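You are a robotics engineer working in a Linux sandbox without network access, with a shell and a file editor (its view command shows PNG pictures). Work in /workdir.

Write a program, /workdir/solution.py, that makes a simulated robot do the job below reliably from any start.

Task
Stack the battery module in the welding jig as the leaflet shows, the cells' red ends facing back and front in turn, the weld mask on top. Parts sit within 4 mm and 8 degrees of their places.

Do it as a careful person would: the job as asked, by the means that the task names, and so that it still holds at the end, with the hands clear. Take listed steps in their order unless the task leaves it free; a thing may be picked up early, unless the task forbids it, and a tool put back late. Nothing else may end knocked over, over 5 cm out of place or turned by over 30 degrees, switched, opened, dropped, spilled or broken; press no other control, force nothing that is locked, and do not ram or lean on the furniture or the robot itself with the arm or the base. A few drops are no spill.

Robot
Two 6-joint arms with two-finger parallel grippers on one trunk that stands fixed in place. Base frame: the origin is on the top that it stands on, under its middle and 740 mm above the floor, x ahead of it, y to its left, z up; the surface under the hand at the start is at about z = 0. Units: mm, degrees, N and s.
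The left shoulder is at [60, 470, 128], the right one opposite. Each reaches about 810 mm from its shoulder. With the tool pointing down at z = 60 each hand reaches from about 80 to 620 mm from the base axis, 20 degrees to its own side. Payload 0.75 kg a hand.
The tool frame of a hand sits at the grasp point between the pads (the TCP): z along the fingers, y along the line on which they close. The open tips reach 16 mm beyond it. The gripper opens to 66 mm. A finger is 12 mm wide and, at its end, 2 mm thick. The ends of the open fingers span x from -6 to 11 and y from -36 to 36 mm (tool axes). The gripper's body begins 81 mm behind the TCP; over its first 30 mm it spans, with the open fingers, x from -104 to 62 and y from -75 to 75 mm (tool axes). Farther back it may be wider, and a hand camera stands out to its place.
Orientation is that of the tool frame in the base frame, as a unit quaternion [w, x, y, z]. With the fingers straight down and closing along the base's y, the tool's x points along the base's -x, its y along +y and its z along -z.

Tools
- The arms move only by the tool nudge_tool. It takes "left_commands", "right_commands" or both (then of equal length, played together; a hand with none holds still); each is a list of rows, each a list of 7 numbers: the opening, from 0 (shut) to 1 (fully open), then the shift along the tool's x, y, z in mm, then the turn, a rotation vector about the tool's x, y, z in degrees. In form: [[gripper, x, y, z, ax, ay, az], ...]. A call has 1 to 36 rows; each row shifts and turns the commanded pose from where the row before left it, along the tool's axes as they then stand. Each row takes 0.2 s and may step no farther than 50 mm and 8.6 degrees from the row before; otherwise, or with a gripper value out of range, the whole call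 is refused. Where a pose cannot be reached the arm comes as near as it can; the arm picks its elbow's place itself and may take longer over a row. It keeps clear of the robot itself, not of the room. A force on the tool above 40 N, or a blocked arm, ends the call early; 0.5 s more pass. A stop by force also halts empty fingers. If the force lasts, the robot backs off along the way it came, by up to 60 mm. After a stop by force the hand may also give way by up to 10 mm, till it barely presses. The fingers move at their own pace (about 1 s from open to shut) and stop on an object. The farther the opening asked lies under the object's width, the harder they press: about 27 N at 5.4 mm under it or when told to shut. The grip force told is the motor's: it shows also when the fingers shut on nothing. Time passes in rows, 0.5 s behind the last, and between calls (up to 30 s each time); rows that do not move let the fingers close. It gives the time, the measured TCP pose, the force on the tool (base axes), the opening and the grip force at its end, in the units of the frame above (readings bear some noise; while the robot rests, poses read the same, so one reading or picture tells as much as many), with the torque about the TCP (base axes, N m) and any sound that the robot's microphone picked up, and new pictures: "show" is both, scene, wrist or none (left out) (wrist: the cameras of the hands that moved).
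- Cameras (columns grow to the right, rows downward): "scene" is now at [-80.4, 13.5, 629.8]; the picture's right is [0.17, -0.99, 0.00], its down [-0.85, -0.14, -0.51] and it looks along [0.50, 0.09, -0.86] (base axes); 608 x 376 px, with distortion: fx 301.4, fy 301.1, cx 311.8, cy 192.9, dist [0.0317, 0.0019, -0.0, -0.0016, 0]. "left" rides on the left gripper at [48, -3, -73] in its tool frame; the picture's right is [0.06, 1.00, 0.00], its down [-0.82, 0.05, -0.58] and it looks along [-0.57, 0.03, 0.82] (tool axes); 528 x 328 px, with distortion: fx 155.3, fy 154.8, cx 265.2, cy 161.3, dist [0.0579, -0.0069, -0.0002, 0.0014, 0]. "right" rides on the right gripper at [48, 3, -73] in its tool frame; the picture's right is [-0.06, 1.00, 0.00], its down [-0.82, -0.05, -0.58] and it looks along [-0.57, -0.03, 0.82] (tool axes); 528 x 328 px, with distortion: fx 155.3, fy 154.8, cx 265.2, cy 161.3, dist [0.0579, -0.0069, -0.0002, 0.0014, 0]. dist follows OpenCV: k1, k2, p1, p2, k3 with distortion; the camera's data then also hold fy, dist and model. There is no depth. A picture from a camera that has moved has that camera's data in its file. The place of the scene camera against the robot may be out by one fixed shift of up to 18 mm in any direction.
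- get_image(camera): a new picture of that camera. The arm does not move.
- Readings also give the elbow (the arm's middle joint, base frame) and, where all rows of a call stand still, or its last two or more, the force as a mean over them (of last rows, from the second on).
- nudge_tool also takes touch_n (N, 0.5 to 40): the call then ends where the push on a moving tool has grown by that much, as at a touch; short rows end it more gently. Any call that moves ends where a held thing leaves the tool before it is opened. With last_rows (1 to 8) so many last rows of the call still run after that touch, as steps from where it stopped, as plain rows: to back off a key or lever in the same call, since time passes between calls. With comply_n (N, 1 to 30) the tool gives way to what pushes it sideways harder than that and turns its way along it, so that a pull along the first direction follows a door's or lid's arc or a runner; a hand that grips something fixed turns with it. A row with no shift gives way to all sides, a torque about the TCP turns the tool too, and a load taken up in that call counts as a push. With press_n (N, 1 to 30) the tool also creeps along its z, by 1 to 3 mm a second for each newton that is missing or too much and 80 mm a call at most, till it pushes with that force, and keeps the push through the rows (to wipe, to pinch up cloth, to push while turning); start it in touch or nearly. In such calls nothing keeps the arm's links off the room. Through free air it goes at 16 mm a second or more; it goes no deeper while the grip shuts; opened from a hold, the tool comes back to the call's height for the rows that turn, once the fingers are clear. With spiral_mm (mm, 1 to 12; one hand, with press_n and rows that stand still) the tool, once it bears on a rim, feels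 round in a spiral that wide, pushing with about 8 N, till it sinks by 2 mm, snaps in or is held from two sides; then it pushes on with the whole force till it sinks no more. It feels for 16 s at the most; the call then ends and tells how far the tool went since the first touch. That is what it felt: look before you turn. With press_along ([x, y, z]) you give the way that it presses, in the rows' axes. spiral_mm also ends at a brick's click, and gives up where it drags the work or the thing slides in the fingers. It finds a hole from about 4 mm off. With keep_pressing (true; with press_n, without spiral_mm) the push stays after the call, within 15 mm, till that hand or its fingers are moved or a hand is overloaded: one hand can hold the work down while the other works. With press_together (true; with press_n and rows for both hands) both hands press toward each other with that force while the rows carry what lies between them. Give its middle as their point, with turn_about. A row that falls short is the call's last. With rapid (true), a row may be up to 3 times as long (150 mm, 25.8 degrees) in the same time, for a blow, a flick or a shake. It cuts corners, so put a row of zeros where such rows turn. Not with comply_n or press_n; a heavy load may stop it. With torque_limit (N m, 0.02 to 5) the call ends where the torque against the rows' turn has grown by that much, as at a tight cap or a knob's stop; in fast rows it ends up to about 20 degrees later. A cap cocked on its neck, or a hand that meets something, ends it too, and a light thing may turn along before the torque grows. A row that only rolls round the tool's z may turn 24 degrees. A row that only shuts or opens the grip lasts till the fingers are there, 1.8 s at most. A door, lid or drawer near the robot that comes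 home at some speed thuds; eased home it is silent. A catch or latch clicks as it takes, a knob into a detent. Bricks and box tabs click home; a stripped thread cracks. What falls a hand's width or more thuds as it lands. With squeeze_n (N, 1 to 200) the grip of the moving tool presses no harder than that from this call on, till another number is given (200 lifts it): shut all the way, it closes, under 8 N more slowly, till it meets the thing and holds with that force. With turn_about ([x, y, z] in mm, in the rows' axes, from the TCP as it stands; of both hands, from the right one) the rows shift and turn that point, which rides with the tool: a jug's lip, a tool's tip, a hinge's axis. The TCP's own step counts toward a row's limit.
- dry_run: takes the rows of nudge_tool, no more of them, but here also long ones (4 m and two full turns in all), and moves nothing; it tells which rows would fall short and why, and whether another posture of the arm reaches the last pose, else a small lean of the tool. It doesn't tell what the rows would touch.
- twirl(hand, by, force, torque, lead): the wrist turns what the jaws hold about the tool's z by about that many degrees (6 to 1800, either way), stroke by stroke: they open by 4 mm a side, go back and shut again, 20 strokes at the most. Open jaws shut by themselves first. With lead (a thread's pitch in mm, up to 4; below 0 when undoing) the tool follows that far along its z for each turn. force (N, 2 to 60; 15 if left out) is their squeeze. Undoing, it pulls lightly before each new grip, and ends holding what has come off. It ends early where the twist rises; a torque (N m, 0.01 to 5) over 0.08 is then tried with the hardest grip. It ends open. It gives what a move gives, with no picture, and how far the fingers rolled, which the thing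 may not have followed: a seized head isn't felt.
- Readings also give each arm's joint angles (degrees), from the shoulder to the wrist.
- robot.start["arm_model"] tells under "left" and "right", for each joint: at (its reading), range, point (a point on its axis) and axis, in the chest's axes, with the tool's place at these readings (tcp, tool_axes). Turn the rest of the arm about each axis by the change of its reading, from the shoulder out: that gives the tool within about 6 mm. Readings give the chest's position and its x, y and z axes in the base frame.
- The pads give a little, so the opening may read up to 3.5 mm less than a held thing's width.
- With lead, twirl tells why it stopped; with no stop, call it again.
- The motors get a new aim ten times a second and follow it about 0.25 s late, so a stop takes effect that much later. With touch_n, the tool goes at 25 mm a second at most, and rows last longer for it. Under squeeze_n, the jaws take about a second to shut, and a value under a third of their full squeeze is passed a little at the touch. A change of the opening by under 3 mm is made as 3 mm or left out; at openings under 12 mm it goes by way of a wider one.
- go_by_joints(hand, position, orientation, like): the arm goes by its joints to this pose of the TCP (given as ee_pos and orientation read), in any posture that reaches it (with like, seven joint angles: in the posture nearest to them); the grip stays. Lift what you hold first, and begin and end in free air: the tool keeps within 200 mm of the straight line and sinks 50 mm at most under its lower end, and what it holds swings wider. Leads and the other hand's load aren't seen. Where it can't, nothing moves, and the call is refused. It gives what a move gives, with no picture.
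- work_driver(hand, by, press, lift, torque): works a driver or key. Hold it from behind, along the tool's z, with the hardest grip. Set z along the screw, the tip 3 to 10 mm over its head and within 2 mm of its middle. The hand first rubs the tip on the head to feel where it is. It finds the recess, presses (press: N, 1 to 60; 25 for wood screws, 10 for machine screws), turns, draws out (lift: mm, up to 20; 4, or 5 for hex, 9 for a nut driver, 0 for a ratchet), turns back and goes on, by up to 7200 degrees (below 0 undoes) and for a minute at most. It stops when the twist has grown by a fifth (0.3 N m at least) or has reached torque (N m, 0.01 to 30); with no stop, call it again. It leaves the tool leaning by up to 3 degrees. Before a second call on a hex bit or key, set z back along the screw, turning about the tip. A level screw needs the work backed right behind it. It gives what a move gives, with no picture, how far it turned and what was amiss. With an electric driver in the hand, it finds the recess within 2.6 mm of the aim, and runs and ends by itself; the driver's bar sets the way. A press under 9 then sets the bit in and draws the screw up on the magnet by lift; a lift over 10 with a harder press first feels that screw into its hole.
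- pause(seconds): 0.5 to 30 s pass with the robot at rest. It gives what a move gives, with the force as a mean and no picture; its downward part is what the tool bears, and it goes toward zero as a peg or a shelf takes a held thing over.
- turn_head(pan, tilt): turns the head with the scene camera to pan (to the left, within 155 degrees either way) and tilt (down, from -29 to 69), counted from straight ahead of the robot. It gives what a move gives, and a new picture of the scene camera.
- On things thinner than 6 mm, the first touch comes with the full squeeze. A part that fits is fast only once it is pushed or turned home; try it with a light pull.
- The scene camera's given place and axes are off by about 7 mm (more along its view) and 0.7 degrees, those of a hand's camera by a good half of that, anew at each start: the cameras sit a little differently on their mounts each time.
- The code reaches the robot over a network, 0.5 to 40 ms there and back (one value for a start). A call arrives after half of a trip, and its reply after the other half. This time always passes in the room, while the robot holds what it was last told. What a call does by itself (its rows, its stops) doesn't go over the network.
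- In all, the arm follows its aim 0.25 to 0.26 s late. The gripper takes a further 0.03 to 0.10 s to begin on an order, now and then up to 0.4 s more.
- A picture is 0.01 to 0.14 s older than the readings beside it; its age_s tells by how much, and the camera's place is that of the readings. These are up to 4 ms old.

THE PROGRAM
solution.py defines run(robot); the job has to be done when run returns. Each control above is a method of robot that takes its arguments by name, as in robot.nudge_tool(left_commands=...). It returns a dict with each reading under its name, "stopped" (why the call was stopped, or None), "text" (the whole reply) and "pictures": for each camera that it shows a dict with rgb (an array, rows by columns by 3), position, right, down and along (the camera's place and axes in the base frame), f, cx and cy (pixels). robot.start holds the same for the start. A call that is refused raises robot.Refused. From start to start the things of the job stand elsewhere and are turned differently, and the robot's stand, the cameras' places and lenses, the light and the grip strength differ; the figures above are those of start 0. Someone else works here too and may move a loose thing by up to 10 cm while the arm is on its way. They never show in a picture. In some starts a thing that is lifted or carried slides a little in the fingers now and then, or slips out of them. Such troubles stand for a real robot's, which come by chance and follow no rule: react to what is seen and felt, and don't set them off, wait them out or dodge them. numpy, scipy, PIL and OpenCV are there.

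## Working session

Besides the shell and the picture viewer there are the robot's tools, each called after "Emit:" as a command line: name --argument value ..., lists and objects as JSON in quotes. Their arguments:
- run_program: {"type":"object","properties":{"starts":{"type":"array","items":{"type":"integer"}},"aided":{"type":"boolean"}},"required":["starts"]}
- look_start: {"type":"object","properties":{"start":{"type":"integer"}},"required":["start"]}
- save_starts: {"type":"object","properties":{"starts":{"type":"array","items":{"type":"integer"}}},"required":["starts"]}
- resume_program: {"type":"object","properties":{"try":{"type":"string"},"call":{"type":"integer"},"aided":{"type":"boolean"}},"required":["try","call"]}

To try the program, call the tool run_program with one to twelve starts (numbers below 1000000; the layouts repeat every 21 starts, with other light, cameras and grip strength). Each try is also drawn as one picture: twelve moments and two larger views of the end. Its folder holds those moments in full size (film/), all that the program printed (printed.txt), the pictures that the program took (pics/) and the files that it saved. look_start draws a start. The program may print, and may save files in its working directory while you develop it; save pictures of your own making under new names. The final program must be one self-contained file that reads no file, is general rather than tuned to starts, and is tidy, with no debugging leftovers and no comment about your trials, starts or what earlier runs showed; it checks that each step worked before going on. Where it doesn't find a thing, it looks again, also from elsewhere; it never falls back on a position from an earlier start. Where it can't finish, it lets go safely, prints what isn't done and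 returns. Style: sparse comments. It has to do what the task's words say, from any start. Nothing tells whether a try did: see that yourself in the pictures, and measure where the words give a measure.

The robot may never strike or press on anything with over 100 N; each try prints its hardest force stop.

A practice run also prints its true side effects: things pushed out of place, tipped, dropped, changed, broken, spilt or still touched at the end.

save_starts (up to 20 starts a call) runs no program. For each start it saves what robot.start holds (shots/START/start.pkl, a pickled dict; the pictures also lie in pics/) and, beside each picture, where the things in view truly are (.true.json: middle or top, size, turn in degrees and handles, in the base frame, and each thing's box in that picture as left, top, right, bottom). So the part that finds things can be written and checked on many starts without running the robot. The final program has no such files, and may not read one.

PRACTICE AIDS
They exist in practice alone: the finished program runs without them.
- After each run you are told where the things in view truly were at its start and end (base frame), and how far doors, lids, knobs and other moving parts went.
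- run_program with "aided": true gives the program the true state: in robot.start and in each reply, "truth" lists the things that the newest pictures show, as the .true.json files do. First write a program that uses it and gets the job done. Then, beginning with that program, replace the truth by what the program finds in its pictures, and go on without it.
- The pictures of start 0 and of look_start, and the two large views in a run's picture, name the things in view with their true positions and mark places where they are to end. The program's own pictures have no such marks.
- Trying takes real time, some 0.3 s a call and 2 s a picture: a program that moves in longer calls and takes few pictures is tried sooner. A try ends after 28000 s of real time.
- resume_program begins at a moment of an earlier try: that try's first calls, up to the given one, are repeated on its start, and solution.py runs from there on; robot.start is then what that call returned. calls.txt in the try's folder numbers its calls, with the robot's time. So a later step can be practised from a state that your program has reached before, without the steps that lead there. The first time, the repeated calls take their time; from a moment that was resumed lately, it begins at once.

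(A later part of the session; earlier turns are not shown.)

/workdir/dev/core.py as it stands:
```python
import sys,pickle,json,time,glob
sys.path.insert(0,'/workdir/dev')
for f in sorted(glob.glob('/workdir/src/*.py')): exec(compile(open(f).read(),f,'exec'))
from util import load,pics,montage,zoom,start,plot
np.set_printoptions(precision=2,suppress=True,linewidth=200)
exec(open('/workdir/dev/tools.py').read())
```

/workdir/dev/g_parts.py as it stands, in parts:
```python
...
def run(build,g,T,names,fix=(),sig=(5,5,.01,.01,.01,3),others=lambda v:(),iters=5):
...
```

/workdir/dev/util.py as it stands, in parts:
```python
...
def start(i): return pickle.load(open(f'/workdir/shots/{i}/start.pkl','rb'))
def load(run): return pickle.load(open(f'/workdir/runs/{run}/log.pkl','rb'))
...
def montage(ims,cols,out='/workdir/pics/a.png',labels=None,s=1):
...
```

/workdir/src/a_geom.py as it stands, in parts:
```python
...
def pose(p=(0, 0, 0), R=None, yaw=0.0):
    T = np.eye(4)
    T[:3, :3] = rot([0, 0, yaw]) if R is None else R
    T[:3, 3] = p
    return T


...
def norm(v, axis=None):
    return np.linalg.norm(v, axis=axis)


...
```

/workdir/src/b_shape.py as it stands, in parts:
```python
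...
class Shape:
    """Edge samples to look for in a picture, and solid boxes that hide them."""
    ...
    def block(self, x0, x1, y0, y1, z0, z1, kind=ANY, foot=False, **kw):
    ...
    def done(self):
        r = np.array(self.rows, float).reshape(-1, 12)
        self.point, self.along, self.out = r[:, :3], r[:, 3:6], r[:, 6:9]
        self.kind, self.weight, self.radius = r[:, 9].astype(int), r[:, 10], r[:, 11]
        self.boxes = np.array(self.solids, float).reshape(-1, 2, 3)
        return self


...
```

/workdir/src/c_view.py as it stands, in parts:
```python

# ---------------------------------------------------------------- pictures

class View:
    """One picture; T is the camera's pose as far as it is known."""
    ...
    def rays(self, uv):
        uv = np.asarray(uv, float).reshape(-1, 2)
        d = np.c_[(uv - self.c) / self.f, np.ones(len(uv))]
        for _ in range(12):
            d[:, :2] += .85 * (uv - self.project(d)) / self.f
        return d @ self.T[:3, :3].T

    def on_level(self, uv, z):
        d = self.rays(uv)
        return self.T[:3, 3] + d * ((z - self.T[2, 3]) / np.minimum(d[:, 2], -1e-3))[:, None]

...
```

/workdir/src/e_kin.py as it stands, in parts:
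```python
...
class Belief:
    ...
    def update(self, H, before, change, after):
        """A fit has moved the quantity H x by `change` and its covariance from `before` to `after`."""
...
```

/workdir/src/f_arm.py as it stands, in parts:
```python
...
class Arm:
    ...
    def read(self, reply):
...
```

View /workdir/pics/a.png

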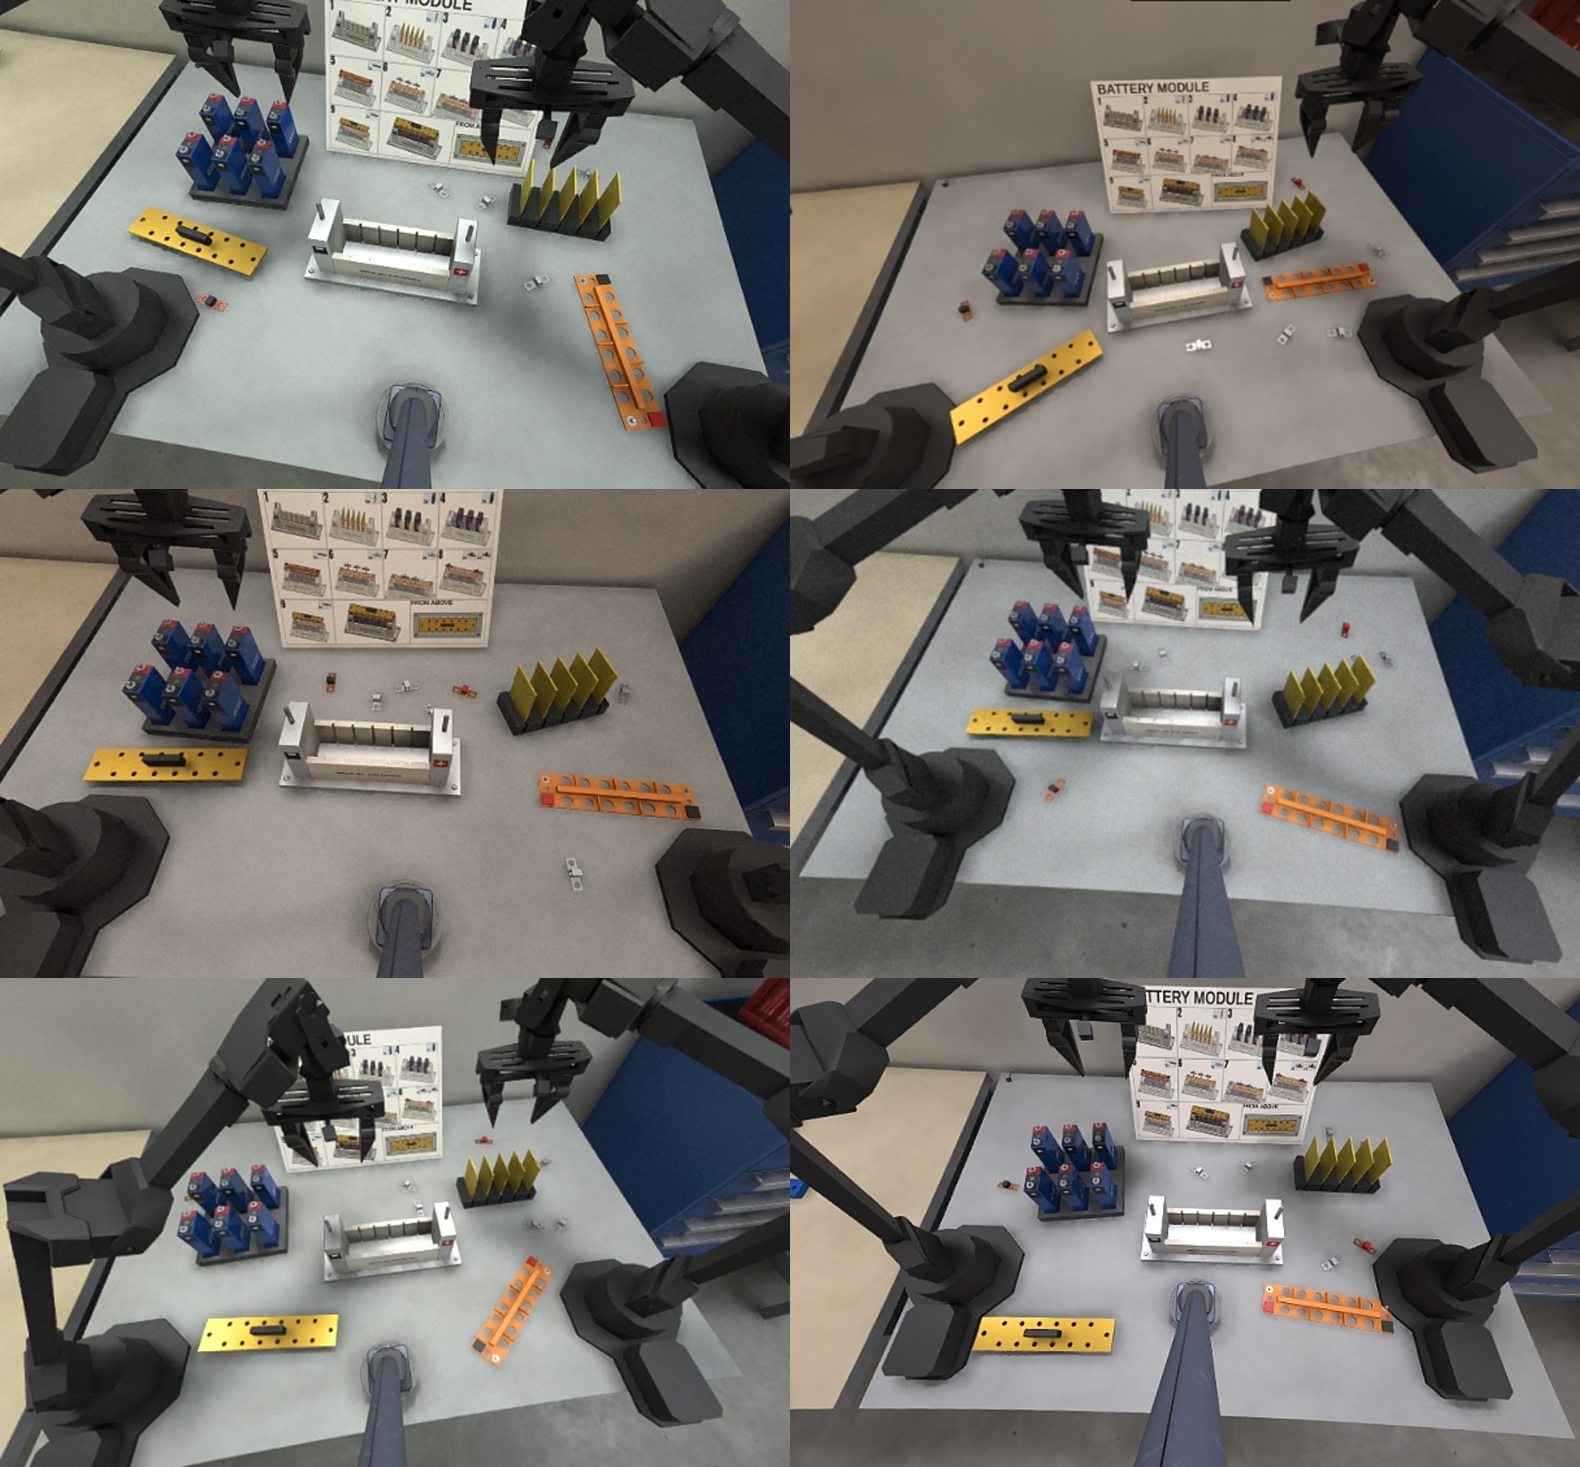

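```bash
cd /workdir/dev; python3 - <<'E'
s=open('g_parts.py').read();exec(s[:s.index('ims=[]')])
def tray(g):
    globals().update(g);s=Shape(5);s.block(-W,W,-L,L,0,H,DARK,foot=True,bevel=1)
    for x in(-52,52):
        for y in(-62,0,62): s.block(x-28,x+28,y-14,y+14,H,113,BLUE)
    return s.done()
def rack(g):
    globals().update(g);s=Shape(4);s.block(-W,W,-L,L,0,H,DARK,foot=True,bevel=.5)
    for k in range(-2,3): s.block(-33,33,k*36-1.5,k*36+1.5,H,108,WARM)
    return s.done()
ims=run(tray,dict(W=92,L=92,H=18),pose([423,398,0],yaw=2.7),['lcell0','lcell1','lcell2','lcell3','lmask0','lmask2'],sig=(6,6,.01,.01,.01,2))[:4]
t=json.load(open(glob.glob('/workdir/shots/10/pics/*scene.true.json')[0]))['things'];c=np.mean([x['centre'] for x in t if 'plate' in x['name']],0);y=[x['yaw'] for x in t if 'plate' in x['name']][0]+90
ims+=run(rack,dict(W=38,L=92,H=26),pose([c[0],c[1],0],yaw=y),['rrack1','rrack0','rrack2','rrack3','rrack4'],sig=(6,6,.01,.01,.01,2))[:4]
montage(ims,2)
v=View(start(0)['pictures']['scene']);print(v.on_level(np.array([[330,150],[518,178]])/1.3,0))
v=View(start(4)['pictures']['scene']);print(v.on_level(np.array([[1111-790,214],[1280-790,206]])/1.3,0))
b=v.on_level(np.array([[1111-790,214],[1280-790,206]])/1.3,0);r=v.rays(np.array([[1091-790,82],[1283-790,76]])/1.3);o=v.T[:3,3]
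from scipy.optimize import brentq
e=(b[0]-b[1])/norm(b[0]-b[1])
for d,p in zip(r,b): t=((p-o)@e)/(d@e);print(o+t*d-p)
print('base',v.on_level(np.array([[1358-790,318],[1383-790,297],[1443-790,293],[1371-790,366],[1405-790,390]])/1.3,12), v.on_level(np.array([[1150-790,430],[1215-790,425],[1180-790,396]])/1.3,20))
E
```

```text
{'W': 92.27, 'L': 92.36, 'H': 20.46} [0.39 0.34 0.35 0.39 0.48 0.47] [423.1  398.13   0.     0.     0.     2.72]
{'W': 39.92, 'L': 92.11, 'H': 30.16} [0.53 0.56 0.63 0.67 0.59] [ 389.68 -262.18    0.      0.      0.      2.67]
[[ 513.28  282.1     0.  ]
 [ 501.63 -126.76    0.  ]]
[[ 529.21   99.5     0.  ]
 [ 475.41 -351.02    0.  ]]
[157.03 -18.75 263.88]
[208.26 -24.87 238.25]
base [[ 132.94 -397.27   12.  ]
 [ 168.48 -472.56   12.  ]
 [ 155.02 -602.51   12.  ]
 [  38.94 -375.04   12.  ]
 [ -10.22 -413.51   12.  ]] [[  7.38  46.    20.  ]
 [ -5.65 -62.84  20.  ]
 [ 49.74 -11.39  20.  ]]
```

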